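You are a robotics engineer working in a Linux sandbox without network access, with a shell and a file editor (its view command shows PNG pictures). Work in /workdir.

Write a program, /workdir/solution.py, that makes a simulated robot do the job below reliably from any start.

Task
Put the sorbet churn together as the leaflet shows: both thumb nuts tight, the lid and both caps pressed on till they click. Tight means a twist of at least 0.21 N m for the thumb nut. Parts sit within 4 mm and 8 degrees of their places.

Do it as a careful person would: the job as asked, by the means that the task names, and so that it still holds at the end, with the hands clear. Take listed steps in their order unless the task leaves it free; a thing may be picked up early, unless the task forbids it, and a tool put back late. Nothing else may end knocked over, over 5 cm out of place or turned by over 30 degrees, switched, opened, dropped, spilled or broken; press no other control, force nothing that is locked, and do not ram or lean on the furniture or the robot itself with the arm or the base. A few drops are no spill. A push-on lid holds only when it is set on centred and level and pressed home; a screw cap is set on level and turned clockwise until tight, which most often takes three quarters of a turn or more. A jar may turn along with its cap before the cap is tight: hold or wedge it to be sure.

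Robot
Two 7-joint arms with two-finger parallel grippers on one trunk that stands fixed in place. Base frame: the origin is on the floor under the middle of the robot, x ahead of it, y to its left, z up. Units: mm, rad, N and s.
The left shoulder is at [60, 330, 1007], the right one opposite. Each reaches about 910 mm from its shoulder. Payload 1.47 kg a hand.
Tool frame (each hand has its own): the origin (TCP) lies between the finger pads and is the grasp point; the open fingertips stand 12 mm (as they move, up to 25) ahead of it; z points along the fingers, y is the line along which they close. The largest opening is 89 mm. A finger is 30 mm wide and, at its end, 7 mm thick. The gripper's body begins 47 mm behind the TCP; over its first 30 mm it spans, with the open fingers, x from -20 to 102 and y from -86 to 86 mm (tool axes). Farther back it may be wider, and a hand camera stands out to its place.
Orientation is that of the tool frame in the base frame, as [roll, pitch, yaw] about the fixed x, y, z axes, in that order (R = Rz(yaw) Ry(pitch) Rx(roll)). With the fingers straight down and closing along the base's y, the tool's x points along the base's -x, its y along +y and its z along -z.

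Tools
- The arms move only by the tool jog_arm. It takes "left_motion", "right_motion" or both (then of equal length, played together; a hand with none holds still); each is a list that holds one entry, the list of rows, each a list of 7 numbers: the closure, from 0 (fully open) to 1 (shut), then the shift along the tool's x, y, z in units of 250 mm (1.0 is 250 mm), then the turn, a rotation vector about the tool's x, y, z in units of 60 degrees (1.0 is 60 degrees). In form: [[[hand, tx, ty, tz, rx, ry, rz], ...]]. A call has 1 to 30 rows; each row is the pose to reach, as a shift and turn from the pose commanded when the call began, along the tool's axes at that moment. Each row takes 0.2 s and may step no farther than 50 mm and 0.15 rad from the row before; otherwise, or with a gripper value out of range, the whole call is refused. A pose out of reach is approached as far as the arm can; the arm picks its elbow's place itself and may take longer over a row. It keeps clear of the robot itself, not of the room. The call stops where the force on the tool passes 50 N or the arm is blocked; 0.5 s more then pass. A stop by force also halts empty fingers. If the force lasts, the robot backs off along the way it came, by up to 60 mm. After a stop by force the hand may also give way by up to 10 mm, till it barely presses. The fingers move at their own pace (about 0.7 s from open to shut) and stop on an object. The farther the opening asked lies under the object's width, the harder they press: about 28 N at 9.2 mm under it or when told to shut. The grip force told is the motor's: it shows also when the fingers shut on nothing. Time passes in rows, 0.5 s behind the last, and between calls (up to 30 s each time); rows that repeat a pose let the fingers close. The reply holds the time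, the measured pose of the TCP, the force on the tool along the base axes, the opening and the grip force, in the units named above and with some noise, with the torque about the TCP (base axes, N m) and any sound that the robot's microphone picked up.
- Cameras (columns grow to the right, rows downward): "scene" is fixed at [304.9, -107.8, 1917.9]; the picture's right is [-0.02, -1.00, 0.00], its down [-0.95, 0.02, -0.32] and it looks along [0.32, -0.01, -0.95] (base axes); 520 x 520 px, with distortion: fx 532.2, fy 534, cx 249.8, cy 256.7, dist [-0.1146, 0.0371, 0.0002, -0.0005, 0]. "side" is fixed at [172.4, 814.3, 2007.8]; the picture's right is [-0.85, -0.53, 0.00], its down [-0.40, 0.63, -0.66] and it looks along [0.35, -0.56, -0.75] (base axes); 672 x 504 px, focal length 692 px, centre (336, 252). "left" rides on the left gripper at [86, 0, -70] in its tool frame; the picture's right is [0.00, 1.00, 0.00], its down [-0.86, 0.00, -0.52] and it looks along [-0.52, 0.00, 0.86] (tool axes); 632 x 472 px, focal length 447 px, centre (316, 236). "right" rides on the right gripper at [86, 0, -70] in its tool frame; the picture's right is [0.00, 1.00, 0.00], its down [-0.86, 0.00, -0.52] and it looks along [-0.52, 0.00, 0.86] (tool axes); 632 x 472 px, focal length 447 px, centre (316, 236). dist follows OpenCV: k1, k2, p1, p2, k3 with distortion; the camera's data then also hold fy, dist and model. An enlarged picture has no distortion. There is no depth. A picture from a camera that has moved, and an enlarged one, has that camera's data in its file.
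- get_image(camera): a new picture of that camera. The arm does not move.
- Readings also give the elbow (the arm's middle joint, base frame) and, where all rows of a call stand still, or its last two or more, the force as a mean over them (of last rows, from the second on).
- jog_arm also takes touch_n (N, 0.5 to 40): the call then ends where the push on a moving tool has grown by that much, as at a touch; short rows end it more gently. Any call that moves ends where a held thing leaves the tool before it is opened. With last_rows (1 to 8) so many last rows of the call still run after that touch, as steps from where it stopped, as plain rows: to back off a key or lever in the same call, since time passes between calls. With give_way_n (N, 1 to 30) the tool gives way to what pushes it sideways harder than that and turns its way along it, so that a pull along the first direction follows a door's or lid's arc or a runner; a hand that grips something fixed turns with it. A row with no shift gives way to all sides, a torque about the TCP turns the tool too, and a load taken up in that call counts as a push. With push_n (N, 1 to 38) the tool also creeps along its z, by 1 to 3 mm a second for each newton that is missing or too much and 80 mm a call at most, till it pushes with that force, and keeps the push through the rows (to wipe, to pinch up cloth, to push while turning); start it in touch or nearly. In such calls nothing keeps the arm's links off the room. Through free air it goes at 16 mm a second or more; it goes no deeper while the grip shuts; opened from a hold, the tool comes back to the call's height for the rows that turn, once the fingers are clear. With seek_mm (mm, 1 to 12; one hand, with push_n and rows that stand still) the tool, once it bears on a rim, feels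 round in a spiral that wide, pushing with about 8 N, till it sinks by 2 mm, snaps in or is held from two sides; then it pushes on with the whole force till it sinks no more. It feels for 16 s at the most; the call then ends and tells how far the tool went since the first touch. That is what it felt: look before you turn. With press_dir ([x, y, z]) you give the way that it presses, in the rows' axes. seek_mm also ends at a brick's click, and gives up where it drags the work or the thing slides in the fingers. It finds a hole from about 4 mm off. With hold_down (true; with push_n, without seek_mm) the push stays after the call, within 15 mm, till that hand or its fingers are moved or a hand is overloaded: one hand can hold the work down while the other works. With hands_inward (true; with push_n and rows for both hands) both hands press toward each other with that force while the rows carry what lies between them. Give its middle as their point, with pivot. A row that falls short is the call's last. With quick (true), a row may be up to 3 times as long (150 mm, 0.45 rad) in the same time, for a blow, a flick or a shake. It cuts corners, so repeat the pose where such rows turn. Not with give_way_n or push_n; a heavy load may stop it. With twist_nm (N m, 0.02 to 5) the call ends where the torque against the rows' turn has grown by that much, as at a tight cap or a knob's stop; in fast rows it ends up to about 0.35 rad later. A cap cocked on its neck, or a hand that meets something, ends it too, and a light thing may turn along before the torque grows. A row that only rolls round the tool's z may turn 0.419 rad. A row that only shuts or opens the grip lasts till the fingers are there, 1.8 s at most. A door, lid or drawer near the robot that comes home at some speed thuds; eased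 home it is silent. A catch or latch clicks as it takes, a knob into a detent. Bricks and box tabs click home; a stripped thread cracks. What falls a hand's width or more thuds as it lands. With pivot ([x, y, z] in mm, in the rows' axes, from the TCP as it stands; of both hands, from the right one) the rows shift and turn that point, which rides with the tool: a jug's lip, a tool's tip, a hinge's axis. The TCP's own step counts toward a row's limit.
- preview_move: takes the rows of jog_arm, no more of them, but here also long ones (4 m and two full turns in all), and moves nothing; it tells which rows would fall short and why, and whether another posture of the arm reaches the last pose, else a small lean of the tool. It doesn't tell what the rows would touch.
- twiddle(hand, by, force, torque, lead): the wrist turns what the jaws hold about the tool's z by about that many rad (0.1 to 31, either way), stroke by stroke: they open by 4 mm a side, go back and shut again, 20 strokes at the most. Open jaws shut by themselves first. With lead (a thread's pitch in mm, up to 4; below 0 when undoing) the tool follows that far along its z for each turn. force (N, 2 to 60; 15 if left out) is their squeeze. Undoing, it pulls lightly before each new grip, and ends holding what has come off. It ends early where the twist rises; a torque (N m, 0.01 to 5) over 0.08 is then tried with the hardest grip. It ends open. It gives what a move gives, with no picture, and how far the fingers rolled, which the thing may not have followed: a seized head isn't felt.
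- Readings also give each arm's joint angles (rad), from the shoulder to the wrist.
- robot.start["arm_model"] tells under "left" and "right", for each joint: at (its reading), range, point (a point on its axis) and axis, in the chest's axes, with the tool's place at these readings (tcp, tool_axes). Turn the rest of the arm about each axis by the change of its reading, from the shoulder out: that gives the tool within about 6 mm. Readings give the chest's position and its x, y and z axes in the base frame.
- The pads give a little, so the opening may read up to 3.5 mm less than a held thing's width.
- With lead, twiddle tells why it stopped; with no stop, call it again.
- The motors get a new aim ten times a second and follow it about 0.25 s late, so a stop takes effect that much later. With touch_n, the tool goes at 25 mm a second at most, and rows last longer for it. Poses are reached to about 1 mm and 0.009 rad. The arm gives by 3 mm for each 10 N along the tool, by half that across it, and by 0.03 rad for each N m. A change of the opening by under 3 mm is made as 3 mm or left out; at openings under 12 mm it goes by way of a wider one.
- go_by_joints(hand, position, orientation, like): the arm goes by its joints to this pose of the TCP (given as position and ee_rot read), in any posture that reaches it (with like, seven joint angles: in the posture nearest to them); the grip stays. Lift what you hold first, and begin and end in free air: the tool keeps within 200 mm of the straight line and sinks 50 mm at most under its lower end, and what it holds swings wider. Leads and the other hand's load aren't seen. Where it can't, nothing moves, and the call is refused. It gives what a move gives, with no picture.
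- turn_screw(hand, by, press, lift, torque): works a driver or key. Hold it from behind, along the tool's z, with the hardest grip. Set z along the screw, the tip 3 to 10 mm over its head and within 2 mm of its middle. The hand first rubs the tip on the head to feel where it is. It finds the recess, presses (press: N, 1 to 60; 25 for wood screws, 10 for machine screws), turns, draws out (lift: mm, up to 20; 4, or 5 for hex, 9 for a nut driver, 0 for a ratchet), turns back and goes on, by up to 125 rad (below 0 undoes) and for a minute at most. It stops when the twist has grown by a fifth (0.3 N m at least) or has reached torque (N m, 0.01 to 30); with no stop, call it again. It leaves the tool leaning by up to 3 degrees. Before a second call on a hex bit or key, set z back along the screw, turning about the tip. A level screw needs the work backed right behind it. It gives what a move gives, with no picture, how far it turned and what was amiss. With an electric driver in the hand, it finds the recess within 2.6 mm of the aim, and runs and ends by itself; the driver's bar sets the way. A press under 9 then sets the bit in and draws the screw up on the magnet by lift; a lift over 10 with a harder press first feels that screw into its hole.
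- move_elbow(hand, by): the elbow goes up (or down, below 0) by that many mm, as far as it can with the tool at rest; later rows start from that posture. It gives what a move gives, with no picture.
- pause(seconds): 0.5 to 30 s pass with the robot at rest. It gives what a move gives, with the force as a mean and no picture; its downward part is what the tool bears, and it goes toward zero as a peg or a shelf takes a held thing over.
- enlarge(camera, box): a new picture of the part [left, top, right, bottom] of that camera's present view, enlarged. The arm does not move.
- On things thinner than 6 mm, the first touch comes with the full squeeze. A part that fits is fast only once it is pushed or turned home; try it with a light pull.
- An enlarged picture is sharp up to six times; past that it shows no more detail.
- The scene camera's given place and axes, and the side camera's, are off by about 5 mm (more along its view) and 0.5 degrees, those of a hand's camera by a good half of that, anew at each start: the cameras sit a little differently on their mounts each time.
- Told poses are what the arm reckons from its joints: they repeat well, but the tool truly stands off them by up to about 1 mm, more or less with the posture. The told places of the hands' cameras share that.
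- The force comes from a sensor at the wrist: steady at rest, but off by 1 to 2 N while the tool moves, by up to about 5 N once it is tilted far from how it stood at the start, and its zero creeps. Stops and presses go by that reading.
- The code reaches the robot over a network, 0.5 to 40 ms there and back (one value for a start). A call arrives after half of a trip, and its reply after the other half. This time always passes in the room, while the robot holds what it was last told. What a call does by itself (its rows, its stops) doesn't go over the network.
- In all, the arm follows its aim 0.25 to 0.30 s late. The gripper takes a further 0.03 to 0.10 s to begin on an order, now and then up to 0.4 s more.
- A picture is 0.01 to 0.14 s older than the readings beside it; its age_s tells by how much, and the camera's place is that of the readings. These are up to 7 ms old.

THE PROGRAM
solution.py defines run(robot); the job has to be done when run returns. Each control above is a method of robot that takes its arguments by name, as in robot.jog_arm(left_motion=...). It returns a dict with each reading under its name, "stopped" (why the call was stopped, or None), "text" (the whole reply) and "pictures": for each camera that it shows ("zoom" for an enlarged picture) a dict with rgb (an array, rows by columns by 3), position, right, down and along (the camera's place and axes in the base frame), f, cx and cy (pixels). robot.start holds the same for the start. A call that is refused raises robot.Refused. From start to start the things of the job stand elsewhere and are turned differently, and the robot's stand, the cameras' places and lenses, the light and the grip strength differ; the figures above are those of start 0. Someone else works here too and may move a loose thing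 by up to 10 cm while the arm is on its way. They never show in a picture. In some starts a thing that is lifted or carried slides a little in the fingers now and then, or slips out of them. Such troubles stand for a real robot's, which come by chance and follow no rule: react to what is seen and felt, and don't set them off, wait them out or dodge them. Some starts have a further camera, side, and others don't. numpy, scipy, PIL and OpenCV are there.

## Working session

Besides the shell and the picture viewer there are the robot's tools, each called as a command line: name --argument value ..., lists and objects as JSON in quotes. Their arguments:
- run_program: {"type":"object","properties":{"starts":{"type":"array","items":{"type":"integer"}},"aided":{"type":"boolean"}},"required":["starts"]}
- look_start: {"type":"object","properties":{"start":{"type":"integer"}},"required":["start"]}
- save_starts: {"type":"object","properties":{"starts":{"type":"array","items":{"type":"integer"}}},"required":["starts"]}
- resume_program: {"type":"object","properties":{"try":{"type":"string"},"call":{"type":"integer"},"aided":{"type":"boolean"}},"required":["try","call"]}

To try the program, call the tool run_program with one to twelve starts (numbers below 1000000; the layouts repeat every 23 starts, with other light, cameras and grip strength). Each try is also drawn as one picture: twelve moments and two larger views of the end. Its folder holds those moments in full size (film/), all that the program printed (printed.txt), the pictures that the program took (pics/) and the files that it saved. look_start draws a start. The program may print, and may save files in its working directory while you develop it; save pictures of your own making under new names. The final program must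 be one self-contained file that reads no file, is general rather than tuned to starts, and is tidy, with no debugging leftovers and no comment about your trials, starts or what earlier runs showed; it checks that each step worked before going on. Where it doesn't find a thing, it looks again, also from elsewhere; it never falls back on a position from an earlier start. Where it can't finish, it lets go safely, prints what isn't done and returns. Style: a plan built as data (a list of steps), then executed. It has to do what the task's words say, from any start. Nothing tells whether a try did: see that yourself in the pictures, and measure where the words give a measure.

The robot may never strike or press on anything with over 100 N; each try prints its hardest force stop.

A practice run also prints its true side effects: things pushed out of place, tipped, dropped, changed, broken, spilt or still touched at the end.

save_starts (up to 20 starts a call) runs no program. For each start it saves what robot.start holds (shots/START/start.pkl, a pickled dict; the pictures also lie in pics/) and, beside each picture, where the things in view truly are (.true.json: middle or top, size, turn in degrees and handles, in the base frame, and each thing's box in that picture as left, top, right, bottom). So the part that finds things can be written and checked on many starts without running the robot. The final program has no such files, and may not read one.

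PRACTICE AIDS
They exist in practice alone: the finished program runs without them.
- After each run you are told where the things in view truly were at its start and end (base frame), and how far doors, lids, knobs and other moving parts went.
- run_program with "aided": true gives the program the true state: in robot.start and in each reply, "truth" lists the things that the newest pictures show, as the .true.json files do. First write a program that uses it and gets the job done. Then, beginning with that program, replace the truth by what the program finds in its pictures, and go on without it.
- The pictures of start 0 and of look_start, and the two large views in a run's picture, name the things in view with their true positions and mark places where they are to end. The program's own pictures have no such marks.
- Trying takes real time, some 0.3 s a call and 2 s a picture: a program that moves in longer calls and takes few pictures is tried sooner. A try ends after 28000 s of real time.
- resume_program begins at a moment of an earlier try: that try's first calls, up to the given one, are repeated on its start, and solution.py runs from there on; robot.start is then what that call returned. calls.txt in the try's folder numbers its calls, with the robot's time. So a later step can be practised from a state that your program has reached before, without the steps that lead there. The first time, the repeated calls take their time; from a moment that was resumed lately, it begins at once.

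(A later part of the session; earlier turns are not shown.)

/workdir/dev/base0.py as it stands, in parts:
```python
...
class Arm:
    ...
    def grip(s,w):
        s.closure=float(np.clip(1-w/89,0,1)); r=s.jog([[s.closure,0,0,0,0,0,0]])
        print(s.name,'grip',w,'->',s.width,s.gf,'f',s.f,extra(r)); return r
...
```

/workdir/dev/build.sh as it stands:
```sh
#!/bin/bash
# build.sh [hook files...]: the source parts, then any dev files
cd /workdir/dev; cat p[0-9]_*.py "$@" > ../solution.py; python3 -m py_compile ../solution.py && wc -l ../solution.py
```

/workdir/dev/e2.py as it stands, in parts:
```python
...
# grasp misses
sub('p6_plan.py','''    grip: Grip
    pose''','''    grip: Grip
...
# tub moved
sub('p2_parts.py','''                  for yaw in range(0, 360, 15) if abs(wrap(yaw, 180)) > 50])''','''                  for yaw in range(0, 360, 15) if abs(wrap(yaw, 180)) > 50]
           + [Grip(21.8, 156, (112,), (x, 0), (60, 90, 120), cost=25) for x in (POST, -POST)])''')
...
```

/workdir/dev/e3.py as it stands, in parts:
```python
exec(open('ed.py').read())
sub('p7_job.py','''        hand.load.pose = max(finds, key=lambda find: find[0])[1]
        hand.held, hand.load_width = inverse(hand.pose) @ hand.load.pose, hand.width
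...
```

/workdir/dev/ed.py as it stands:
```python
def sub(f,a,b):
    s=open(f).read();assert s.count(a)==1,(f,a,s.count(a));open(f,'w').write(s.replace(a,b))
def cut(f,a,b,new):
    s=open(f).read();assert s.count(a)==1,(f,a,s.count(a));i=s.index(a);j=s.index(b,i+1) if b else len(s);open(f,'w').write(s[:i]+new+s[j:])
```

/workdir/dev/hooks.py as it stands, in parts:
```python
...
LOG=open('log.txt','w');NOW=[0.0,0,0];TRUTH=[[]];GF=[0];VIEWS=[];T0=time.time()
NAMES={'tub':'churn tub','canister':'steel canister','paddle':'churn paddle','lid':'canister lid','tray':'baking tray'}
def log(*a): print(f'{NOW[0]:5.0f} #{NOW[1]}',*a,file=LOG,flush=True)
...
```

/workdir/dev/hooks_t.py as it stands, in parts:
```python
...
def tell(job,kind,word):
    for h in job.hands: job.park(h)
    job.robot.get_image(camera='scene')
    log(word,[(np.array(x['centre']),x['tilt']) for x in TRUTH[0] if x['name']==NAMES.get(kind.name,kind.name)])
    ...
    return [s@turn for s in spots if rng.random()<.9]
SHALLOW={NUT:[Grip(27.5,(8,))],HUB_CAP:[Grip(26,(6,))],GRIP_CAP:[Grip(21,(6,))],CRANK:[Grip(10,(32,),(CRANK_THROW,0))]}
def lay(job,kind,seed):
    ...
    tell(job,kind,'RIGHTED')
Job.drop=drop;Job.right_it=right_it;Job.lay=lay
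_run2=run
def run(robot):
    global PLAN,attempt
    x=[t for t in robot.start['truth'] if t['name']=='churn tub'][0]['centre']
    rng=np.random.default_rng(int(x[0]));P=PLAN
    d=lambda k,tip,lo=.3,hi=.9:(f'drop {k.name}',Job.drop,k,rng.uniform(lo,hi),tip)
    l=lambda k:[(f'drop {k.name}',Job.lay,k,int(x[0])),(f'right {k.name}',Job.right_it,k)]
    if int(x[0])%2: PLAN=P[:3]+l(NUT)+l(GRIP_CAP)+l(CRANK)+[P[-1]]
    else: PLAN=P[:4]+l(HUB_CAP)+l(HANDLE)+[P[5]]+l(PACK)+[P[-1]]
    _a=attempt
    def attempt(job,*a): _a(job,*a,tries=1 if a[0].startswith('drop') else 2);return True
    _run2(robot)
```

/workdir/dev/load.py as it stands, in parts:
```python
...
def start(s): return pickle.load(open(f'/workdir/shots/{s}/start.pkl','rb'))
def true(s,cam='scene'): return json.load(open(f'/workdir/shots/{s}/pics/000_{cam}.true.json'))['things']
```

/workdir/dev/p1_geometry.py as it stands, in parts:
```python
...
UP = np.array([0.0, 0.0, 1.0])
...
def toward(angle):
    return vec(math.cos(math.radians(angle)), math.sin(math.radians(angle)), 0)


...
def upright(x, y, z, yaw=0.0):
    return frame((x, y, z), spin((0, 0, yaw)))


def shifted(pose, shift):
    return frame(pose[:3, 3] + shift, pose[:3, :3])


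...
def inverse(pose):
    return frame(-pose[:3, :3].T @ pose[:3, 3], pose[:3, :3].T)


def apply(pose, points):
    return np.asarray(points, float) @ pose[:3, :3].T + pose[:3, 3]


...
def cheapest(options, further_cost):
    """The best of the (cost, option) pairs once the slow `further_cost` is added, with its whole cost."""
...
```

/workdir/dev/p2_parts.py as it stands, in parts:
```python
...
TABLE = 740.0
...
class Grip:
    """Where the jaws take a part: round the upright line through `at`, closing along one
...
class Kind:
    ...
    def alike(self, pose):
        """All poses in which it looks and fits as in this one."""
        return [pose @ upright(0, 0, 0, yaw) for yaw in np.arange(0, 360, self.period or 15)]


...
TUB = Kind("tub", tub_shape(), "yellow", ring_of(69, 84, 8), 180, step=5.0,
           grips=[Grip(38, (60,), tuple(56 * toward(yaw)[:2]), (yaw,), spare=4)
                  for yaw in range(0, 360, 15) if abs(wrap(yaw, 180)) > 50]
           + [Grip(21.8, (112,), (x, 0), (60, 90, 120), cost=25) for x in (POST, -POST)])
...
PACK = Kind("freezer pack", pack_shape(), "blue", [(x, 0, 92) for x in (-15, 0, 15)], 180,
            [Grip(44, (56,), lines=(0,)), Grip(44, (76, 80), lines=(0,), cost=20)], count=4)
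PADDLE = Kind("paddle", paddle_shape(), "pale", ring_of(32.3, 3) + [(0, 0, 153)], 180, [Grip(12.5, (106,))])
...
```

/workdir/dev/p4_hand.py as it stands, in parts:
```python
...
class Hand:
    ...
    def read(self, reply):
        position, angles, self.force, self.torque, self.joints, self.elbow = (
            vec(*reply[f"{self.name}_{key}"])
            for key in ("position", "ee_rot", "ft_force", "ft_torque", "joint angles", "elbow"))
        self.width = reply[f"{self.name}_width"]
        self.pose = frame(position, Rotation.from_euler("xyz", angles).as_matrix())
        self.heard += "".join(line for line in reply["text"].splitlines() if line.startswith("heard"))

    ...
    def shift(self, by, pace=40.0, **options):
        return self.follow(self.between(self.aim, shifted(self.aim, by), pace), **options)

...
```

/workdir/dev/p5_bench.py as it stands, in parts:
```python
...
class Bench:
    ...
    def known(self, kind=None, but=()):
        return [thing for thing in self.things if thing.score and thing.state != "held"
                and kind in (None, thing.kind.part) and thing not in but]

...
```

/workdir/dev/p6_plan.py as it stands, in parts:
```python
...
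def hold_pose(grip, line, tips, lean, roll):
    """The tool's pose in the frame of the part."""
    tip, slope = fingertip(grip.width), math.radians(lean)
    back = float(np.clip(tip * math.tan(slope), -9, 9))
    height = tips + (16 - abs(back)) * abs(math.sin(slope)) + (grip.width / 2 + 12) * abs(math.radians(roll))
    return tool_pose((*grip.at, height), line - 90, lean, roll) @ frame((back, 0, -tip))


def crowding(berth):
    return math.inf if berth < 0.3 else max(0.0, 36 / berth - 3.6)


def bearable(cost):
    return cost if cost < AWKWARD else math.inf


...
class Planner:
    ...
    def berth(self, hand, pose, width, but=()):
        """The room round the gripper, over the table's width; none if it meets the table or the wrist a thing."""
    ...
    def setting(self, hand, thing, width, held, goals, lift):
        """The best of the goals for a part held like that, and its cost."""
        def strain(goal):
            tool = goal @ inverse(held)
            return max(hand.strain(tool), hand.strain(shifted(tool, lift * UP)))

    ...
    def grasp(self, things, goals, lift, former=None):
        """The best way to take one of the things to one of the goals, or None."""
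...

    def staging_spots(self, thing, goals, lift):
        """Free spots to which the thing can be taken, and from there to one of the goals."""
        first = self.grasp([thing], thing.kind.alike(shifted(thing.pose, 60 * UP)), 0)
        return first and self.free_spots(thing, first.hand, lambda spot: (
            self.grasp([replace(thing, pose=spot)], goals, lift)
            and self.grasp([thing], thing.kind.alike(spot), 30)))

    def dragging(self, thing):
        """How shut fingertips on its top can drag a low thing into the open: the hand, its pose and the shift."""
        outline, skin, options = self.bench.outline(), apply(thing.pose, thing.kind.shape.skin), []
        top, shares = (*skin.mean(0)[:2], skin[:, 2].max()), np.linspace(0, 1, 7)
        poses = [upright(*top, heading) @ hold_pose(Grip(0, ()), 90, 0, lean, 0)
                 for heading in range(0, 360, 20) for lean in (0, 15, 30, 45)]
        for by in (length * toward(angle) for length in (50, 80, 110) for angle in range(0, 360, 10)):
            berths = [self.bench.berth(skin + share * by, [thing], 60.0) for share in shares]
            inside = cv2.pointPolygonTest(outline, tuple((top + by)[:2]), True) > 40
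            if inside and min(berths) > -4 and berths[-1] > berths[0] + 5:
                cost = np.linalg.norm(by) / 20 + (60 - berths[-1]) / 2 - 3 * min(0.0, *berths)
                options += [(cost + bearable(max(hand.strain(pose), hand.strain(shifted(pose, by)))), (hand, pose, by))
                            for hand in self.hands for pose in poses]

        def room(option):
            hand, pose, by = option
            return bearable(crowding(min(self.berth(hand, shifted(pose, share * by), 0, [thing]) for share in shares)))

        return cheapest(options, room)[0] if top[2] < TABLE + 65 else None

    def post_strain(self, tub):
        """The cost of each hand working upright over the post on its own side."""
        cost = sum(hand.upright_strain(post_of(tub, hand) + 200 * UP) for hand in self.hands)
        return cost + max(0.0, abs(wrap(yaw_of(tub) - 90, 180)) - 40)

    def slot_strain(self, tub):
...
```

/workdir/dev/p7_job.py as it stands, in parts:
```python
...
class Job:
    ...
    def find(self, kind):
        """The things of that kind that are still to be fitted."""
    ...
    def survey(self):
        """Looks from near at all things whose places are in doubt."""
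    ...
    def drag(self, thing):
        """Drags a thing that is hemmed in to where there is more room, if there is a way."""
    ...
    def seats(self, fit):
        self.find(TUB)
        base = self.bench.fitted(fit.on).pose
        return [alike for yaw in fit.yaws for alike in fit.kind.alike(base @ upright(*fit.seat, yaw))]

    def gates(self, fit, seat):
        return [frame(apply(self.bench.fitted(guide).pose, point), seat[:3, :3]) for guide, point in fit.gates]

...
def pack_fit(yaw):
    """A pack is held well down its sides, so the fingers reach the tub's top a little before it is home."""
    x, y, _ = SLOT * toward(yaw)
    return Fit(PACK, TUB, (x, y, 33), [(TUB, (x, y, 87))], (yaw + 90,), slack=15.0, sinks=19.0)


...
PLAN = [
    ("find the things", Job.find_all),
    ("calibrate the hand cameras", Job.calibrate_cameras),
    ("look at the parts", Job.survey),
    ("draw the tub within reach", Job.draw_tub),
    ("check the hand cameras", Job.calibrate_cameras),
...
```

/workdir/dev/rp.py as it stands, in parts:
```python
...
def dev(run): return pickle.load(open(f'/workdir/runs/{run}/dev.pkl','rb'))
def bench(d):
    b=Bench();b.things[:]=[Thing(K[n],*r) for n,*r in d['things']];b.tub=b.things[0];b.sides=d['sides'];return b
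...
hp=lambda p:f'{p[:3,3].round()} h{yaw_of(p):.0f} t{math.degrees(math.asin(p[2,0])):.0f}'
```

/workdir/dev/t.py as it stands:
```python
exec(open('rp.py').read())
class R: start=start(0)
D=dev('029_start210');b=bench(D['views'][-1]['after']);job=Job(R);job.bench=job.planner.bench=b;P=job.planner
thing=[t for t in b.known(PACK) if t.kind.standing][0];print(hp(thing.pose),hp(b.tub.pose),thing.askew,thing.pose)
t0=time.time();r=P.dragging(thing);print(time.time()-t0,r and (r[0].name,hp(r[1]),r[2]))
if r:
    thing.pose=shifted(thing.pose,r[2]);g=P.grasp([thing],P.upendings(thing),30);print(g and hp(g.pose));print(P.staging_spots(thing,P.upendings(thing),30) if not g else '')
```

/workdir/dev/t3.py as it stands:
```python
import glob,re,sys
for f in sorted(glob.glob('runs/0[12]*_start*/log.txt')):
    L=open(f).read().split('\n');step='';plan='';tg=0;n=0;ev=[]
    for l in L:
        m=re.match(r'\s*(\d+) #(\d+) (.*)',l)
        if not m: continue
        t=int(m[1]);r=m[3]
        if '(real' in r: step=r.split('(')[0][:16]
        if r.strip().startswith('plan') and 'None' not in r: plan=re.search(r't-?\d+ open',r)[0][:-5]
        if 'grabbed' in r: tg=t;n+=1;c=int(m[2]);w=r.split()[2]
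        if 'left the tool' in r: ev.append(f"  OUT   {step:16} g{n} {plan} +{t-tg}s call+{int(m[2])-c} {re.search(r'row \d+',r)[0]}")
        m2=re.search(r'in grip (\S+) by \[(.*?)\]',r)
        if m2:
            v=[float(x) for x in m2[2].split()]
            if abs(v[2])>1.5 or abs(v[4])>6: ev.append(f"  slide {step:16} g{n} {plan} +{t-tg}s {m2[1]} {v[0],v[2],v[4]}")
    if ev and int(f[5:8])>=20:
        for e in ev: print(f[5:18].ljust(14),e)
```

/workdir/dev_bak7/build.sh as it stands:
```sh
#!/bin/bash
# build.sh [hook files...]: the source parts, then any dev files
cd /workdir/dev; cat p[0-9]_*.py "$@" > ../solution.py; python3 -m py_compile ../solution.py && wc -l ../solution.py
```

```bash
cd /workdir/dev; python3 - <<'E'
exec(open('ed.py').read())
sub('p2_parts.py','[Grip(44, (56,), lines=(0,)), Grip(44, (76, 80), lines=(0,), cost=20)], count=4)','[Grip(44, (60,), lines=(0,)), Grip(44, (80,), lines=(0,), cost=30)], count=4)')
sub('p7_job.py','(x, y, 33), [(TUB, (x, y, 87))], (yaw + 90,), slack=15.0, sinks=19.0)','(x, y, 35), [(TUB, (x, y, 87))], (yaw + 90,), slack=15.0, sinks=21.0)')
cut('p6_plan.py','    def dragging(self, thing):','    def post_strain(self, tub):','''    def dragging(self, thing):
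        """How shut fingertips on its top can drag a low thing to where it can be gripped:
        the hand, its pose and the shift. None if there is no such way."""
        outline, skin, ways = self.bench.outline(), apply(thing.pose, thing.kind.shape.skin), []
        top, shares = (*skin.mean(0)[:2], skin[:, 2].max()), np.linspace(0, 1, 9)
        poses = [upright(*top, heading) @ hold_pose(Grip(0, ()), 90, 0, lean, 0)
                 for heading in range(0, 360, 20) for lean in (0, 15, 30, 45)]

        def room(by, option):
            hand, pose = option
            return bearable(crowding(min(self.berth(hand, shifted(pose, share * by), 0, [thing]) for share in shares)))

        for by in (length * toward(angle) for length in (50, 80, 110, 140) for angle in range(0, 360, 10)):
            berths = [self.bench.berth(skin + share * by, [thing], 60.0) for share in shares]
            if min(berths) > -4 and cv2.pointPolygonTest(outline, tuple((top + by)[:2]), True) > 40:
                ways.append((np.linalg.norm(by) / 20 - berths[-1] / 2 - 3 * min(0.0, *berths), by))
        for _, by in sorted(ways, key=lambda way: way[0])[:30 * (top[2] < TABLE + 65)]:
            options = [(bearable(max(hand.strain(pose), hand.strain(shifted(pose, by)))), (hand, pose))
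                       for hand in self.hands for pose in poses]
            best, _ = cheapest(options, partial(room, by))
            if best and self.lifting(replace(thing, pose=shifted(thing.pose, by))):
                return *best, by
        return None

''')
sub('p6_plan.py','''    def staging_spots(self, thing, goals, lift):
        """Free spots to which the thing can be taken, and from there to one of the goals."""
        first = self.grasp([thing], thing.kind.alike(shifted(thing.pose, 60 * UP)), 0)
''','''    def lifting(self, thing):
        """The best way to just lift the thing, or None."""
        return self.grasp([thing], thing.kind.alike(shifted(thing.pose, 60 * UP)), 0)

    def staging_spots(self, thing, goals, lift):
        """Free spots to which the thing can be taken, and from there to one of the goals."""
        first = self.lifting(thing)
''')
E
python3 t.py; python3 - <<'E'
exec(open('/workdir/dev/rp.py').read())
class R: start=start(0)
for run in sorted(glob.glob('/workdir/runs/029_*'))+sorted(glob.glob('/workdir/runs/026_*')):
    run=run[14:];D=dev(run);out=[]
    for (n,d),step in zip([(n,d) for n,d in D['states'].values() if n.startswith(('canister','freezer'))],PLAN[5:10]):
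        try: b=bench(d)
        except KeyError: continue
        job=Job(R);job.bench=job.planner.bench=b;P=job.planner;fit=step[2]
        th=[t for t in b.known(fit.kind) if t.state=='loose' and t.kind is fit.kind]
        if not th: continue
        seat=job.seats(fit)[0];lift=(job.gates(fit,seat)[0]-seat)[2,3]+15
        g=P.grasp(th,job.seats(fit),lift)
        if not g: out.append('NONE');continue
        s,c=P.setting(g.hand,g.thing,g.grip.width,g.held,job.seats(fit),lift)
        out.append(f"{g.tips} {hp(g.pose).split()[-1]} b{P.berth(g.hand,g.pose,g.opening,[g.thing]):.0f}/{P.berth(g.hand,s@inverse(g.held),min(89,g.grip.width+9),[g.thing]):.1f} c{c:.0f}")
    print(run,' | '.join(out[1:]))
E
```

```text
[635. -90. 746.] h153 t-8 [640.  18. 740.] h104 t-0 True [[ -0.88  -0.46  -0.14 634.57]
 [  0.46  -0.89   0.04 -89.83]
 [ -0.14  -0.03   0.99 745.98]
 [  0.     0.     0.     1.  ]]
41.074262380599976 ('left', '[623. -93. 794.] h20 t45', array([ 43.3, -25. ,   0. ]))
None
[array([[   1.,    0.,    0.,  580.],
       [   0.,    1.,    0., -110.],
       [   0.,    0.,    1.,  740.],
       [   0.,    0.,    0.,    1.]]), array([[  -1.,   -0.,    0.,  580.],
       [   0.,   -1.,    0., -110.],
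       [   0.,    0.,    1.,  740.],
       [   0.,    0.,    0.,    1.]]), array([[   0.,   -1.,    0.,  705.],
       [   1.,    0.,    0., -335.],
       [   0.,    0.,    1.,  744.],
       [   0.,    0.,    0.,    1.]]), array([[  -0.,    1.,    0.,  705.],
       [  -1.,   -0.,    0., -335.],
       [   0.,    0.,    1.,  744.],
       [   0.,    0.,    0.,    1.]]), array([[   0.71,   -0.71,    0.  ,  705.  ],
       [   0.71,    0.71,    0.  , -335.  ],
       [   0.  ,    0.  ,    1.  ,  744.  ],
       [   0.  ,    0.  ,    0.  ,    1.  ]]), array([[  -0.71,    0.71,    0.  ,  705.  ],
       [  -0.71,   -0.71,    0.  , -335.  ],
       [   0.  ,    0.  ,    1.  ,  744.  ],
       [   0.  ,    0.  ,    0.  ,    1.  ]])]
029_start20 60 t30 b10/3.2 c12 | 60 t12 b10/2.1 c14 | 60 t12 b10/1.7 c18 | 60 t30 b10/3.2 c9
029_start200 60 t30 b10/3.2 c10 | 60 t12 b10/2.1 c14 | 60 t18 b10/1.7 c18 | 60 t30 b10/3.2 c9
029_start201 60 t18 b10/1.7 c19 | 60 t18 b10/1.8 c17 | 60 t18 b10/1.7 c18 | 60 t30 b10/3.2 c9
029_start202 60 t18 b10/1.7 c19 | 60 t30 b10/3.2 c10 | 60 t18 b10/1.7 c18 | 60 t30 b10/3.2 c9
029_start203 60 t18 b10/1.7 c19 | 60 t30 b10/3.2 c12 | 60 t18 b10/1.7 c18 | 60 t30 b10/3.2 c9
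029_start207 60 t30 b10/3.2 c12 | 60 t12 b10/2.1 c14 | 60 t12 b10/1.7 c18 | 60 t30 b10/3.2 c9
029_start208 60 t30 b10/1.9 c17 | 60 t36 b10/3.5 c8 | 60 t18 b10/1.7 c17
029_start209 60 t30 b10/1.9 c16 | 60 t30 b10/3.2 c9 | 60 t18 b10/1.7 c18 | 60 t30 b10/3.2 c9
029_start21 60 t18 b10/1.7 c18 | 60 t30 b10/3.2 c9 | 60 t18 b10/1.7 c18 | 60 t30 b10/3.2 c12
029_start210 60 t18 b10/1.7 c19 | 60 t30 b10/3.2 c11 | 60 t36 b10/3.9 c8 | 60 t30 b10/3.2 c9
029_start211 60 t18 b10/1.7 c19 | 60 t30 b10/3.2 c13 | 60 t18 b10/1.7 c18 | 60 t30 b10/3.2 c9
029_start22 60 t18 b10/1.7 c18 | 60 t30 b10/3.2 c10 | 60 t18 b10/1.7 c18 | 60 t30 b10/3.2 c9
026_start106 60 t30 b10/3.2 c11 | 60 t12 b10/2.1 c14 | 60 t18 b10/1.7 c18 | 60 t30 b10/3.2 c9
026_start107 60 t18 b10/1.7 c18 | 60 t30 b10/3.2 c9 | 60 t18 b10/1.7 c19 | 60 t30 b10/3.2 c12
026_start110 60 t18 b10/1.7 c19 | 60 t30 b10/3.2 c10 | 60 t18 b10/1.7 c18 | 60 t30 b10/3.2 c9
026_start111 60 t18 b10/1.7 c19 | 60 t30 b10/3.2 c11 | 60 t18 b10/1.7 c18 | 60 t30 b10/3.2 c9
026_start116 60 t18 b10/1.7 c19 | 60 t18 b10/1.8 c17 | NONE | 60 t30 b10/3.2 c9
026_start118 60 t18 b10/1.7 c19 | 60 t36 b10/3.8 c8 | 60 t36 b10/3.5 c11 | 60 t30 b10/3.2 c9
026_start120 60 t18 b10/1.7 c19 | 60 t30 b10/3.2 c13 | 60 t18 b10/1.7 c18 | 60 t30 b10/3.2 c9
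026_start122 60 t18 b10/1.7 c18 | 60 t30 b10/3.2 c10 | 60 t18 b10/1.7 c18 | 60 t30 b10/3.2 c9
026_start126 60 t30 b10/3.2 c10 | 60 t12 b10/2.1 c14 | 60 t12 b10/1.7 c18 | 60 t30 b10/3.2 c9
026_start131 60 t30 b10/3.2 c10 | 60 t12 b10/2.1 c14 | 60 t18 b10/1.7 c18 | 60 t30 b10/3.2 c9
026_start132 60 t18 b10/1.7 c19 | 60 t18 b10/1.8 c17 | 60 t18 b10/1.7 c18 | 60 t30 b10/3.2 c9
026_start62 60 t30 b10/3.2 c11 | 60 t12 b10/2.1 c14 | 60 t18 b10/1.7 c18 | 60 t30 b10/3.2 c9
```

```bash
cd /workdir/dev; python3 - <<'E'
import json
for s in (8,6,3,17,0,1,2,12):
    print(s,[t['centre'] for t in json.load(open(f'/workdir/shots/{s}/pics/000_scene.true.json'))['things'] if t['name']=='churn tub'])
exec(open('ed.py').read())
cut('hooks_t.py','    if int(x[0])%2:','    _a=attempt','''    if min(abs(x[1]-a[1])+abs(x[0]-a[0]) for a in DRAGS)<3: PLAN=P[:4]+[P[5]]+l(PACK)[:1]+[('drop drag',Job.drag_it,PACK),P[6],P[-1]]
    else: PLAN=P[:10]+[P[-1]]
''')
sub('hooks_t.py','Job.drop=drop;','''def drag_it(job,kind):
    job.survey()
    for thing in job.find(kind):
        if thing.kind.standing: job.drag(thing);tell(job,kind,'DRAGGED')
Job.drag_it=drag_it
DRAGS=%r
Job.drop=drop;'''%[[t['centre'] for t in json.load(open(f'/workdir/shots/{s}/pics/000_scene.true.json'))['things'] if t['name']=='churn tub'][0] for s in (8,6)])
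sub('hooks_t.py','else 2);','else 5);')
sub('hooks_t.py','SHALLOW={','SHALLOW={PACK:[Grip(44,(76,80),lines=(0,))],')
E
./build.sh hooks.py hooks_t.py
```

```text
8 [[702.0, -26.0, 818.0]]
6 [[644.0, -13.0, 818.0]]
3 [[669.0, 61.0, 818.0]]
17 [[730.0, -9.0, 818.0]]
0 [[627.0, -128.0, 818.0]]
1 [[758.0, 32.0, 818.0]]
2 [[648.0, -65.0, 818.0]]
12 [[682.0, 43.0, 818.0]]
2452 ../solution.py
```

run_program --starts '[210,201,207,208,25,58,8,6]' --aided true

```text
start 210: the program ran to its end; ended at 2022 s after 999 calls; force stops 0; side effects: churn pack0 on the floor; picture: runs/030_start210/film.png
truly, at the start (base frame, mm): churn tub middle [669.0, 61.0, 818.0], turned -178.0 degrees; steel canister middle [720.0, -347.0, 794.0], turned -84.0 degrees; freezer pack middle [590.0, -200.0, 790.0], turned 6.0 degrees; freezer pack middle [595.0, -249.0, 790.0], turned 6.0 degrees; freezer pack middle [600.0, -299.0, 790.0], turned 6.0 degrees; freezer pack middle [605.0, -349.0, 790.0], turned 6.0 degrees; churn paddle middle [708.0, -223.0, 821.0], turned -84.0 degrees; cross bar middle [770.0, 310.0, 750.0], turned -90.0 degrees; crank middle [593.0, 426.0, 772.0], turned 99.0 degrees; wooden grip middle [677.0, 266.0, 762.0], turned 28.0 degrees; canister lid middle [680.0, 410.0, 755.0], turned -90.0 degrees; thumb nut middle [852.0, 292.0, 747.0], turned 82.0 degrees; thumb nut middle [611.0, 279.0, 751.0], turned 70.0 degrees; red hub cap middle [710.0, 202.0, 751.0], turned -90.0 degrees; green grip cap middle [648.0, 215.0, 751.0], turned -90.0 degrees
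truly, at the end (base frame, mm): churn tub middle [640.0, 33.0, 818.0], turned 104.0 degrees; steel canister middle [640.0, 33.0, 804.0], turned -25.0 degrees; freezer pack middle [286.0, -35.0, 7.0], turned -67.0 degrees; freezer pack middle [668.0, 80.0, 800.0], turned -31.0 degrees; freezer pack middle [612.0, -15.0, 800.0], turned 147.0 degrees; freezer pack middle [593.0, 61.0, 800.0], turned 58.0 degrees; churn paddle middle [708.0, -223.0, 821.0], turned -84.0 degrees; cross bar middle [770.0, 310.0, 750.0], turned -90.0 degrees; crank middle [593.0, 426.0, 772.0], turned 99.0 degrees; wooden grip middle [677.0, 266.0, 762.0], turned 28.0 degrees; canister lid middle [680.0, 410.0, 755.0], turned -90.0 degrees; thumb nut middle [852.0, 292.0, 747.0], turned 82.0 degrees; thumb nut middle [611.0, 279.0, 751.0], turned 70.0 degrees; red hub cap middle [710.0, 202.0, 751.0], turned -90.0 degrees; green grip cap middle [648.0, 215.0, 751.0], turned -90.0 degrees
freezer pack 1 into its slot: the freezer pack slipped out of the jaws
freezer pack 4 into its slot: no freezer pack is to be seen
freezer pack 4 into its slot: no freezer pack is to be seen
freezer pack 4 into its slot: no freezer pack is to be seen
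freezer pack 4 into its slot: no freezer pack is to be seen
freezer pack 4 into its slot: no freezer pack is to be seen
The churn is put together.

start 201: the program ran to its end; ended at 501 s after 261 calls; force stops 0; side effects: none; picture: runs/030_start201/film.png
truly, at the start (base frame, mm): churn tub middle [730.0, -9.0, 818.0], turned -87.0 degrees; steel canister middle [725.0, -386.0, 794.0], turned -95.0 degrees; freezer pack middle [623.0, -217.0, 790.0], turned -5.0 degrees; freezer pack middle [619.0, -266.0, 790.0], turned -5.0 degrees; freezer pack middle [615.0, -316.0, 790.0], turned -5.0 degrees; freezer pack middle [611.0, -366.0, 790.0], turned -5.0 degrees; churn paddle middle [735.0, -261.0, 821.0], turned -95.0 degrees; cross bar middle [770.0, 260.0, 750.0], turned -90.0 degrees; crank middle [642.0, 239.0, 772.0], turned 84.0 degrees; wooden grip middle [706.0, 284.0, 762.0], turned -164.0 degrees; canister lid middle [624.0, 373.0, 755.0], turned 123.0 degrees; thumb nut middle [856.0, 322.0, 747.0], turned 141.0 degrees; thumb nut middle [710.0, 210.0, 751.0], turned -90.0 degrees; red hub cap middle [710.0, 152.0, 751.0], turned -90.0 degrees; green grip cap middle [648.0, 165.0, 751.0], turned -90.0 degrees
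truly, at the end (base frame, mm): churn tub middle [663.0, -28.0, 818.0], turned -93.0 degrees; steel canister middle [663.0, -28.0, 804.0], turned -53.0 degrees; freezer pack middle [704.0, 9.0, 800.0], turned -48.0 degrees; freezer pack middle [626.0, 13.0, 800.0], turned -138.0 degrees; freezer pack middle [623.0, -65.0, 800.0], turned -48.0 degrees; freezer pack middle [700.0, -68.0, 800.0], turned 41.0 degrees; churn paddle middle [735.0, -261.0, 821.0], turned -95.0 degrees; cross bar middle [770.0, 260.0, 750.0], turned -90.0 degrees; crank middle [642.0, 239.0, 772.0], turned 84.0 degrees; wooden grip middle [706.0, 284.0, 762.0], turned -164.0 degrees; canister lid middle [624.0, 373.0, 755.0], turned 123.0 degrees; thumb nut middle [856.0, 322.0, 747.0], turned 141.0 degrees; thumb nut middle [710.0, 210.0, 751.0], turned -90.0 degrees; red hub cap middle [710.0, 152.0, 751.0], turned -90.0 degrees; green grip cap middle [648.0, 165.0, 751.0], turned -90.0 degrees
The churn is put together.

start 207: the program ran to its end; ended at 551 s after 271 calls; force stops 0; side effects: none; picture: runs/030_start207/film.png
truly, at the start (base frame, mm): churn tub middle [627.0, -128.0, 818.0], turned -148.0 degrees; steel canister middle [749.0, -482.0, 794.0], turned -94.0 degrees; freezer pack middle [645.0, -314.0, 790.0], turned -4.0 degrees; freezer pack middle [642.0, -364.0, 790.0], turned -4.0 degrees; freezer pack middle [639.0, -414.0, 790.0], turned -4.0 degrees; freezer pack middle [635.0, -464.0, 790.0], turned -4.0 degrees; churn paddle middle [758.0, -357.0, 821.0], turned -94.0 degrees; cross bar middle [770.0, 160.0, 750.0], turned -90.0 degrees; crank middle [598.0, 121.0, 772.0], turned -115.0 degrees; wooden grip middle [678.0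, 125.0, 762.0], turned 126.0 degrees; canister lid middle [657.0, 259.0, 755.0], turned 63.0 degrees; thumb nut middle [710.0, 170.0, 751.0], turned -90.0 degrees; thumb nut middle [852.0, 209.0, 747.0], turned -135.0 degrees; red hub cap middle [710.0, 52.0, 751.0], turned -90.0 degrees; green grip cap middle [648.0, 65.0, 751.0], turned -90.0 degrees
truly, at the end (base frame, mm): churn tub middle [610.0, -118.0, 818.0], turned -90.0 degrees; steel canister middle [610.0, -117.0, 804.0], turned -31.0 degrees; freezer pack middle [649.0, -79.0, 800.0], turned -47.0 degrees; freezer pack middle [649.0, -157.0, 800.0], turned -137.0 degrees; freezer pack middle [571.0, -157.0, 800.0], turned 132.0 degrees; freezer pack middle [572.0, -78.0, 800.0], turned -135.0 degrees; churn paddle middle [758.0, -357.0, 821.0], turned -94.0 degrees; cross bar middle [770.0, 160.0, 750.0], turned -90.0 degrees; crank middle [598.0, 121.0, 772.0], turned -115.0 degrees; wooden grip middle [678.0, 125.0, 762.0], turned 126.0 degrees; canister lid middle [657.0, 259.0, 755.0], turned 63.0 degrees; thumb nut middle [710.0, 170.0, 751.0], turned -90.0 degrees; thumb nut middle [852.0, 209.0, 747.0], turned -135.0 degrees; red hub cap middle [710.0, 52.0, 751.0], turned -90.0 degrees; green grip cap middle [648.0, 65.0, 751.0], turned -90.0 degrees
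The churn is put together.

start 208: the program ran to its end; ended at 528 s after 273 calls; force stops 0; side effects: none; picture: runs/030_start208/film.png
truly, at the start (base frame, mm): churn tub middle [758.0, 32.0, 818.0], turned 82.0 degrees; steel canister middle [724.0, -325.0, 794.0], turned -88.0 degrees; freezer pack middle [604.0, -169.0, 790.0], turned 2.0 degrees; freezer pack middle [606.0, -219.0, 790.0], turned 2.0 degrees; freezer pack middle [607.0, -269.0, 790.0], turned 2.0 degrees; freezer pack middle [609.0, -319.0, 790.0], turned 2.0 degrees; churn paddle middle [720.0, -200.0, 821.0], turned -88.0 degrees; cross bar middle [770.0, 310.0, 750.0], turned -90.0 degrees; crank middle [596.0, 296.0, 772.0], turned -90.0 degrees; wooden grip middle [643.0, 252.0, 762.0], turned -110.0 degrees; canister lid middle [660.0, 393.0, 755.0], turned 88.0 degrees; thumb nut middle [824.0, 253.0, 747.0], turned -38.0 degrees; thumb nut middle [699.0, 284.0, 751.0], turned -47.0 degrees; red hub cap middle [710.0, 202.0, 751.0], turned -90.0 degrees; green grip cap middle [648.0, 215.0, 751.0], turned -90.0 degrees; baking tray middle [672.0, -267.0, 753.0], turned -88.0 degrees
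truly, at the end (base frame, mm): churn tub middle [638.0, 18.0, 818.0], turned 87.0 degrees; steel canister middle [639.0, 18.0, 804.0], turned -47.0 degrees; freezer pack middle [603.0, 59.0, 800.0], turned -137.0 degrees; freezer pack middle [679.0, 55.0, 800.0], turned 129.0 degrees; freezer pack middle [597.0, -19.0, 800.0], turned -48.0 degrees; freezer pack middle [675.0, -23.0, 800.0], turned 39.0 degrees; churn paddle middle [720.0, -200.0, 821.0], turned -88.0 degrees; cross bar middle [770.0, 310.0, 750.0], turned -90.0 degrees; crank middle [596.0, 296.0, 772.0], turned -90.0 degrees; wooden grip middle [643.0, 252.0, 762.0], turned -110.0 degrees; canister lid middle [660.0, 393.0, 755.0], turned 88.0 degrees; thumb nut middle [824.0, 253.0, 747.0], turned -38.0 degrees; thumb nut middle [699.0, 284.0, 751.0], turned -47.0 degrees; red hub cap middle [710.0, 202.0, 751.0], turned -90.0 degrees; green grip cap middle [648.0, 215.0, 751.0], turned -90.0 degrees
The churn is put together.

start 25: the program ran to its end; ended at 594 s after 298 calls; force stops 0; side effects: none; picture: runs/030_start25/film.png
truly, at the start (base frame, mm): churn tub middle [648.0, -65.0, 818.0], turned -179.0 degrees; steel canister middle [730.0, -415.0, 794.0], turned -89.0 degrees; freezer pack middle [613.0, -257.0, 790.0], turned 1.0 degrees; freezer pack middle [613.0, -307.0, 790.0], turned 1.0 degrees; freezer pack middle [614.0, -357.0, 790.0], turned 1.0 degrees; freezer pack middle [615.0, -406.0, 790.0], turned 1.0 degrees; churn paddle middle [728.0, -290.0, 821.0], turned -89.0 degrees; cross bar middle [770.0, 210.0, 750.0], turned -90.0 degrees; crank middle [600.0, 250.0, 772.0], turned -94.0 degrees; wooden grip middle [671.0, 238.0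, 762.0], turned 102.0 degrees; canister lid middle [680.0, 310.0, 755.0], turned -90.0 degrees; thumb nut middle [585.0, 343.0, 751.0], turned -147.0 degrees; thumb nut middle [854.0, 263.0, 747.0], turned -23.0 degrees; red hub cap middle [710.0, 102.0, 751.0], turned -90.0 degrees; green grip cap middle [648.0, 115.0, 751.0], turned -90.0 degrees
truly, at the end (base frame, mm): churn tub middle [645.0, -66.0, 818.0], turned 113.0 degrees; steel canister middle [645.0, -66.0, 804.0], turned -106.0 degrees; freezer pack middle [625.0, -117.0, 800.0], turned -24.0 degrees; freezer pack middle [696.0, -86.0, 800.0], turned -114.0 degrees; freezer pack middle [666.0, -14.0, 800.0], turned 158.0 degrees; freezer pack middle [593.0, -46.0, 800.0], turned 66.0 degrees; churn paddle middle [728.0, -290.0, 821.0], turned -89.0 degrees; cross bar middle [770.0, 210.0, 750.0], turned -90.0 degrees; crank middle [600.0, 250.0, 772.0], turned -94.0 degrees; wooden grip middle [671.0, 238.0, 762.0], turned 102.0 degrees; canister lid middle [680.0, 310.0, 755.0], turned -90.0 degrees; thumb nut middle [585.0, 343.0, 751.0], turned -147.0 degrees; thumb nut middle [854.0, 263.0, 747.0], turned -23.0 degrees; red hub cap middle [710.0, 102.0, 751.0], turned -90.0 degrees; green grip cap middle [648.0, 115.0, 751.0], turned -90.0 degrees
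The churn is put together.

start 58: the program ran to its end; ended at 540 s after 275 calls; force stops 0; side effects: none; picture: runs/030_start58/film.png
truly, at the start (base frame, mm): churn tub middle [682.0, 43.0, 818.0], turned -157.0 degrees; steel canister middle [721.0, -318.0, 794.0], turned -89.0 degrees; freezer pack middle [603.0, -160.0, 790.0], turned 1.0 degrees; freezer pack middle [604.0, -210.0, 790.0], turned 1.0 degrees; freezer pack middle [605.0, -260.0, 790.0], turned 1.0 degrees; freezer pack middle [606.0, -310.0, 790.0], turned 1.0 degrees; churn paddle middle [719.0, -193.0, 821.0], turned -89.0 degrees; cross bar middle [770.0, 310.0, 750.0], turned -90.0 degrees; crank middle [596.0, 296.0, 772.0], turned -90.0 degrees; wooden grip middle [653.0, 310.0, 762.0], turned -90.0 degrees; canister lid middle [653.0, 416.0, 755.0], turned -156.0 degrees; thumb nut middle [853.0, 337.0, 747.0], turned -88.0 degrees; thumb nut middle [710.0, 260.0, 751.0], turned -90.0 degrees; red hub cap middle [710.0, 202.0, 751.0], turned -90.0 degrees; green grip cap middle [648.0, 215.0, 751.0], turned -90.0 degrees; baking tray middle [670.0, -259.0, 753.0], turned -89.0 degrees
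truly, at the end (base frame, mm): churn tub middle [626.0, 30.0, 818.0], turned -91.0 degrees; steel canister middle [625.0, 30.0, 804.0], turned -46.0 degrees; freezer pack middle [588.0, 69.0, 800.0], turned -137.0 degrees; freezer pack middle [666.0, 67.0, 800.0], turned 134.0 degrees; freezer pack middle [586.0, -8.0, 800.0], turned -47.0 degrees; freezer pack middle [664.0, -11.0, 800.0], turned 44.0 degrees; churn paddle middle [719.0, -193.0, 821.0], turned -89.0 degrees; cross bar middle [770.0, 310.0, 750.0], turned -90.0 degrees; crank middle [596.0, 296.0, 772.0], turned -90.0 degrees; wooden grip middle [653.0, 310.0, 762.0], turned -90.0 degrees; canister lid middle [653.0, 416.0, 755.0], turned -156.0 degrees; thumb nut middle [853.0, 337.0, 747.0], turned -88.0 degrees; thumb nut middle [710.0, 260.0, 751.0], turned -90.0 degrees; red hub cap middle [710.0, 202.0, 751.0], turned -90.0 degrees; green grip cap middle [648.0, 215.0, 751.0], turned -90.0 degrees
The churn is put together.

start 8: the program ran to its end; ended at 571 s after 253 calls; force stops 0; side effects: none; picture: runs/030_start8/film.png
truly, at the start (base frame, mm): churn tub middle [702.0, -26.0, 818.0], turned -171.0 degrees; steel canister middle [725.0, -400.0, 794.0], turned -100.0 degrees; freezer pack middle [638.0, -223.0, 790.0], turned -10.0 degrees; freezer pack middle [630.0, -272.0, 790.0], turned -10.0 degrees; freezer pack middle [622.0, -322.0, 790.0], turned -10.0 degrees; freezer pack middle [614.0, -371.0, 790.0], turned -10.0 degrees; churn paddle middle [746.0, -277.0, 821.0], turned -100.0 degrees; cross bar middle [770.0, 260.0, 750.0], turned -90.0 degrees; crank middle [596.0, 246.0, 772.0], turned -90.0 degrees; wooden grip middle [848.0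, 211.0, 758.0], turned 104.0 degrees; canister lid middle [672.0, 298.0, 755.0], turned -177.0 degrees; thumb nut middle [842.0, 265.0, 747.0], turned -73.0 degrees; thumb nut middle [636.0, 389.0, 751.0], turned 52.0 degrees; red hub cap middle [710.0, 152.0, 751.0], turned -90.0 degrees; green grip cap middle [648.0, 165.0, 751.0], turned -90.0 degrees
truly, at the end (base frame, mm): churn tub middle [659.0, -28.0, 818.0], turned -92.0 degrees; steel canister middle [659.0, -28.0, 804.0], turned -58.0 degrees; freezer pack middle [607.0, 64.0, 786.0], turned 45.0 degrees; freezer pack middle [622.0, 12.0, 800.0], turned -140.0 degrees; freezer pack middle [622.0, -322.0, 790.0], turned -10.0 degrees; freezer pack middle [614.0, -371.0, 790.0], turned -10.0 degrees; churn paddle middle [746.0, -277.0, 821.0], turned -100.0 degrees; cross bar middle [770.0, 260.0, 750.0], turned -90.0 degrees; crank middle [596.0, 246.0, 772.0], turned -90.0 degrees; wooden grip middle [848.0, 211.0, 758.0], turned 104.0 degrees; canister lid middle [672.0, 298.0, 755.0], turned -177.0 degrees; thumb nut middle [842.0, 265.0, 747.0], turned -73.0 degrees; thumb nut middle [636.0, 389.0, 751.0], turned 52.0 degrees; red hub cap middle [710.0, 152.0, 751.0], turned -90.0 degrees; green grip cap middle [648.0, 165.0, 751.0], turned -90.0 degrees
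The churn is put together.

start 6: the program ran to its end; ended at 430 s after 179 calls; force stops 0; side effects: none; picture: runs/030_start6/film.png
truly, at the start (base frame, mm): churn tub middle [644.0, -13.0, 818.0], turned 27.0 degrees; steel canister middle [813.0, -380.0, 794.0], turned -65.0 degrees; freezer pack middle [641.0, -285.0, 790.0], turned 25.0 degrees; freezer pack middle [662.0, -330.0, 790.0], turned 25.0 degrees; freezer pack middle [683.0, -375.0, 790.0], turned 25.0 degrees; freezer pack middle [705.0, -420.0, 790.0], turned 25.0 degrees; churn paddle middle [760.0, -267.0, 821.0], turned -65.0 degrees; cross bar middle [770.0, 260.0, 750.0], turned -90.0 degrees; crank middle [596.0, 246.0, 772.0], turned -90.0 degrees; wooden grip middle [820.0, 297.0, 758.0], turned -80.0 degrees; canister lid middle [660.0, 362.0, 755.0], turned -94.0 degrees; thumb nut middle [770.0, 398.0, 751.0], turned -60.0 degrees; thumb nut middle [698.0, 235.0, 751.0], turned 135.0 degrees; red hub cap middle [710.0, 152.0, 751.0], turned -90.0 degrees; green grip cap middle [648.0, 165.0, 751.0], turned -90.0 degrees
truly, at the end (base frame, mm): churn tub middle [640.0, -26.0, 818.0], turned 88.0 degrees; steel canister middle [640.0, -27.0, 804.0], turned -21.0 degrees; freezer pack middle [641.0, -285.0, 790.0], turned 25.0 degrees; freezer pack middle [662.0, -330.0, 790.0], turned 25.0 degrees; freezer pack middle [683.0, -375.0, 790.0], turned 25.0 degrees; freezer pack middle [601.0, 14.0, 800.0], turned -138.0 degrees; churn paddle middle [760.0, -267.0, 821.0], turned -65.0 degrees; cross bar middle [770.0, 260.0, 750.0], turned -90.0 degrees; crank middle [596.0, 246.0, 772.0], turned -90.0 degrees; wooden grip middle [820.0, 297.0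, 758.0], turned -80.0 degrees; canister lid middle [660.0, 362.0, 755.0], turned -94.0 degrees; thumb nut middle [770.0, 398.0, 751.0], turned -60.0 degrees; thumb nut middle [698.0, 235.0, 751.0], turned 135.0 degrees; red hub cap middle [710.0, 152.0, 751.0], turned -90.0 degrees; green grip cap middle [648.0, 165.0, 751.0], turned -90.0 degrees
drop freezer pack: cannot lay
The churn is put together.
```

```bash
cd /workdir; sed -i 's/0\[12\]\*_start/03*_start/' dev/t3.py; python3 dev/t3.py; echo; awk '/PACK 1 INTO/{f=1} f' runs/030_start210/log.txt | grep -v "refit tub\|seek" | cut -c1-200 | head -14; echo; awk '/DROP FREEZER/{f=1} f' runs/030_start8/log.txt | grep -v "refit tub\|seek" | cut -c1-200 | head -50; grep -h END runs/030*/log.txt
```

```text
030_start201/    slide FREEZER PACK 1 I g3 t18 +15s 0.77 (-0.9, -7.2, 0.2)
030_start210/    OUT   FREEZER PACK 1 I g3 t18 +8s call+3 row 19
030_start210/    slide FREEZER PACK 1 I g4 t18 +11s 0.76 (-1.8, -8.5, 1.2)
030_start25/l    slide FREEZER PACK 1 I g3 t18 +11s 0.76 (-1.5, -8.4, 1.2)
030_start58/l    slide FREEZER PACK 2 I g4 t30 +13s 0.85 (0.3, -5.2, -0.4)

  318 #144 FREEZER PACK 1 INTO ITS SLOT (real 821s cpu 142)
  325 #149     23s tub:0.78[0.5 0.6 0.2] yaw-0.1 lid:0.92[ 1.5 -0.3  0. ] s bar:0.59[ 1.9 -6.4  0. ] yaw-0.2  pack:0.74[-0.3  2.3 -0.5] yaw-4.5  pack:0.95[ 0.4  0.5 -0.5] yaw0.6  pack:0.73[ 0.2  0.8 -
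  325 #149    plan 0.8s right [ 589.7 -197.7  831.2] h91 t18 open58 at[0. 0.] margin187 berth10.0 score0.74 err[-0.3  2.3 -0.5] yaw-4.5
  356 #154    plan 0.8s right [ 590.  -198.8  831.2] h93 t18 open58 at[0. 0.] margin184 berth10.0 score0.89 err[-0.   1.2 -0.5] yaw-2.8
  365 #158    plan 0.7s right [ 590.1 -199.5  831.2] h94 t18 open58 at[0. 0.] margin184 berth10.0 score0.85 err[ 0.1  0.5 -0.5] yaw-2.4
  374 #165    in grip0 0.79 by [ 0.5 -0.  -0.   0.  -0.   0.5] err[-0.1  1.  -0.3] yaw-2.3
  374 #165    grabbed w 43.9 f [-0.3  0.   0. ] [ 0.   0.4  0.1  1.9  0.4  0.8 -1.7]
  382 #168       < jog_arm stopped in row 19 (right hand): the held thing left the tool; the commanded pose is now the measured one
  382 #168    TROUBLE the freezer pack slipped out of the jaws
  384 #169       < pause heard: thud, thud
  485 #214       LOST ['freezer pack']
  485 #214     110s tub:0.80[0.1 0.4 0.1] yaw0.0 lid:0.92[ 1.  -0.4  0. ] s bar:0.72[ 0.7 -0.8  0. ] yaw-0.1  pack:0.00r  pack:0.67[ 0.7  0.9 -0.5] yaw-4.1  pack:1.00[ 0.9  1.  -0.5] yaw-0.3  pack:0.7
  485 #214    plan 0.4s right [ 605.9 -348.   831.2] h-84 t18 open58 at[0. 0.] margin180 berth10.0 score1.00 err[ 0.9  1.  -0.5] yaw-0.3
  498 #218    plan 0.4s right [ 605.1 -348.5  831.2] h-84 t18 open58 at[0. 0.] margin181 berth10.0 score0.77 err[ 0.1  0.5 -0.5] yaw-0.1

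  236 #99 DROP FREEZER PACK (real 645s cpu 117)
  236 #99    plan 0.7s right [ 638.5 -227.4  847.2] h84 t18 open58 at[0. 0.] margin149 berth10.0 score0.94 err[ 0.5 -4.4 -0.5] yaw4.0
  245 #105    plan 0.2s right [ 638.1 -221.8  847.2] h80 t18 open58 at[0. 0.] margin154 berth10.0 score0.97 err[ 0.1  1.2 -0.5] yaw0.4
  252 #109    plan 0.2s right [ 638.3 -222.   847.2] h81 t18 open58 at[0. 0.] margin153 berth10.0 score0.95 err[ 0.3  1.  -0.5] yaw0.7
  261 #116    in grip0 0.96 by [-1.3 -0.  -0.  -0.   0.1 -0.1] err[-0.9  0.  -0.8] yaw-0.3
  261 #116    grabbed w 43.9 f [0.1 0.5 0.4] [-0.2  0.5  0.3  1.8  0.2  0.8 -1.5]
  276 #122    in grip 1.00 by [-0.2 -0.1 -0.5 -0.1 -0.4  0. ] err[-0.4  0.1 -1.3] yaw-0.2 T50/50
  281 #123       touch [ 705.4 -376.   812.9] [ 1.3 -0.4 -0.8]
  284 #125    set down [ 705.3 -376.1  871.2] h90 t-32 [ 0.1  0.7  0.1  1.3 -0.6  1.2 -1.2]
  293 #131 LAID [(array([ 706., -414.,  751.]), 90), (array([ 630., -272.,  790.]), 0), (array([ 622., -322.,  790.]), 0), (array([ 614., -371.,  790.]), 0)]
  293 #131 DROP DRAG (real 745s cpu 123)
  381 #165       EXAMINE 1s freezer pack0 1.00 True [1.0, 1.0, 0.86] [ 706.3 -413.7  744. ] False err[0.3 0.3 0. ] yaw-89.9 T90/0
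  381 #165     110s tub:0.80[-0.1 -3.4  0. ] yaw-0.2 lid:0.96[-0.2 -0.2  0. ] s bar:0.73[-0.2  0.   0. ] yaw-0.1  pack:1.00[0.3 0.3 0. ] yaw-89.9 T90/0  pack:0.97[-0.6  0.5 -0.5] yaw2.0  pack:0.85[-0.
  381 #165    plan 2.0s right [ 745.3 -341.6  771.7] h-91 t-12 open58 at[-40.   0.] margin38 berth6.8 score1.00 err[38.6 32.4  0. ] yaw-89.9 T90/0
  381 #165    DRAG 6s ('right', '[ 706.3 -413.7  784.5] h0 t15', array([38.3, 32.1,  0. ]))
  410 #175 DRAGGED [(array([ 745., -385.,  751.]), 90), (array([ 630., -272.,  790.]), 0), (array([ 622., -322.,  790.]), 0), (array([ 614., -371.,  790.]), 0)]
  410 #175 FREEZER PACK 1 INTO ITS SLOT (real 1017s cpu 239)
  431 #187       LOST ['freezer pack']
  431 #187       EXAMINE 1s freezer pack0 1.00 True [1.0, 0.93, 0.86] [ 745.  -383.5  744. ] False err[0.  1.5 0. ] yaw-89.7 T90/0
  431 #187     11s tub:0.80[-0.1 -3.4  0. ] yaw-0.2 lid:0.96[-0.2 -0.2  0. ] s bar:0.73[-0.2  0.   0. ] yaw-0.1  pack:1.00[0.  1.5 0. ] yaw-89.7 T90/0  pack:1.00[-0.4  0.3 -0.5] yaw2.1  pack:0.96[-0.3
  431 #187    plan 1.2s right [ 745.2 -423.5  772.7] h90 t18 open53 at[-40.   0.] margin18 berth5.8 score1.00 err[0.  1.5 0. ] yaw-89.7 T90/0
  450 #192    plan 1.1s right [ 745.  -423.3  772.7] h90 t18 open53 at[-40.   0.] margin19 berth5.8 score1.00 err[-0.1  1.7  0. ] yaw-89.8 T90/0
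  458 #196    plan 1.1s right [ 745.1 -423.5  772.7] h90 t18 open53 at[-40.   0.] margin19 berth5.6 score0.74 err[-0.   1.5  0. ] yaw-89.8 T90/0
  468 #203    in grip0 0.69 by [-0.  0.  0. -0.  0. -0.] err[-0.3  1.4  0.6] yaw-89.3 T90/0
  468 #203    grabbed w 43.9 f [-0.1  0.   0.1] [-0.3  1.1  0.2  0.9  0.1  1.2 -1.9]
  484 #209    in grip 0.97 by [-0.2  0.1 -0.2  0.1 -0.7 -0.1] err[-1.4  0.6 -0.8] yaw-71.5 T180/89
  489 #210       touch [591.2  79.7 825.1] [ 1.3 -0.9 -1.7]
  492 #212    set down [590.6  79.1 949.4] h136 t-72 [ 1.   1.   0.   1.1 -1.2  1.6 -1.1]
  503 #218    plan 0.7s right [ 638.3 -273.4  831.2] h78 t18 open58 at[0. 0.] margin159 berth10.0 score0.78 err[ 8.3 -1.4 -0.5] yaw-2.0
  520 #225    plan 0.7s right [ 630.2 -271.4  831.2] h81 t18 open58 at[0. 0.] margin163 berth10.0 score0.99 err[ 0.2  0.6 -0.5] yaw1.4
  528 #229    plan 0.7s right [ 629.9 -271.6  831.2] h81 t18 open58 at[0. 0.] margin164 berth10.0 score0.94 err[-0.1  0.4 -0.5] yaw0.8
  537 #236    in grip0 0.96 by [ 0.  0.  0. -0.  0.  0.] err[-0.3  0.2 -0.3] yaw0.6
  537 #236    grabbed w 43.9 f [-0.1  0.2  0. ] [ 0.1  0.5 -0.1  1.8  0.5  0.8 -1.7]
  552 #242    in grip 0.97 by [ 0.2  0.2 -0.   0.1 -0.3 -0.3] err[-0.1  0.2 -0.3] yaw0.3
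  557 #246    sink True off [ 0.2 -0.4  0.3] f [-0.3 -0.2  0. ]
  563 #247       touch [622.   12.6 870.8] [-0.1 -0.2 -1.7]
  563 #247    sink True off [0.1 0.  8.7] f [-0.7 -0.2 -0.2]
  563 #247    insert True off [0.1 0.  8.7] [622.   12.6 870.8] h-47 t18 w 43.9
  566 #251       refit freezer pack 0.93 by [ 0.1  0.1  0.1 -0.1  0.  -2.9] err[ 0.   0.9 -0.6] yaw0.0
  566 #251 HANDS CLEAR (real 1224s cpu 273)
  571 #253 END (real 1229s cpu 273)
  501 #261 END (real 1078s cpu 172)
  551 #271 END (real 1121s cpu 157)
  528 #273 END (real 1112s cpu 154)
 2022 #999 END (real 3512s cpu 1011)
  594 #298 END (real 1168s cpu 197)
  540 #275 END (real 1086s cpu 136)
  430 #179 END (real 1001s cpu 219)
  571 #253 END (real 1229s cpu 273)
```

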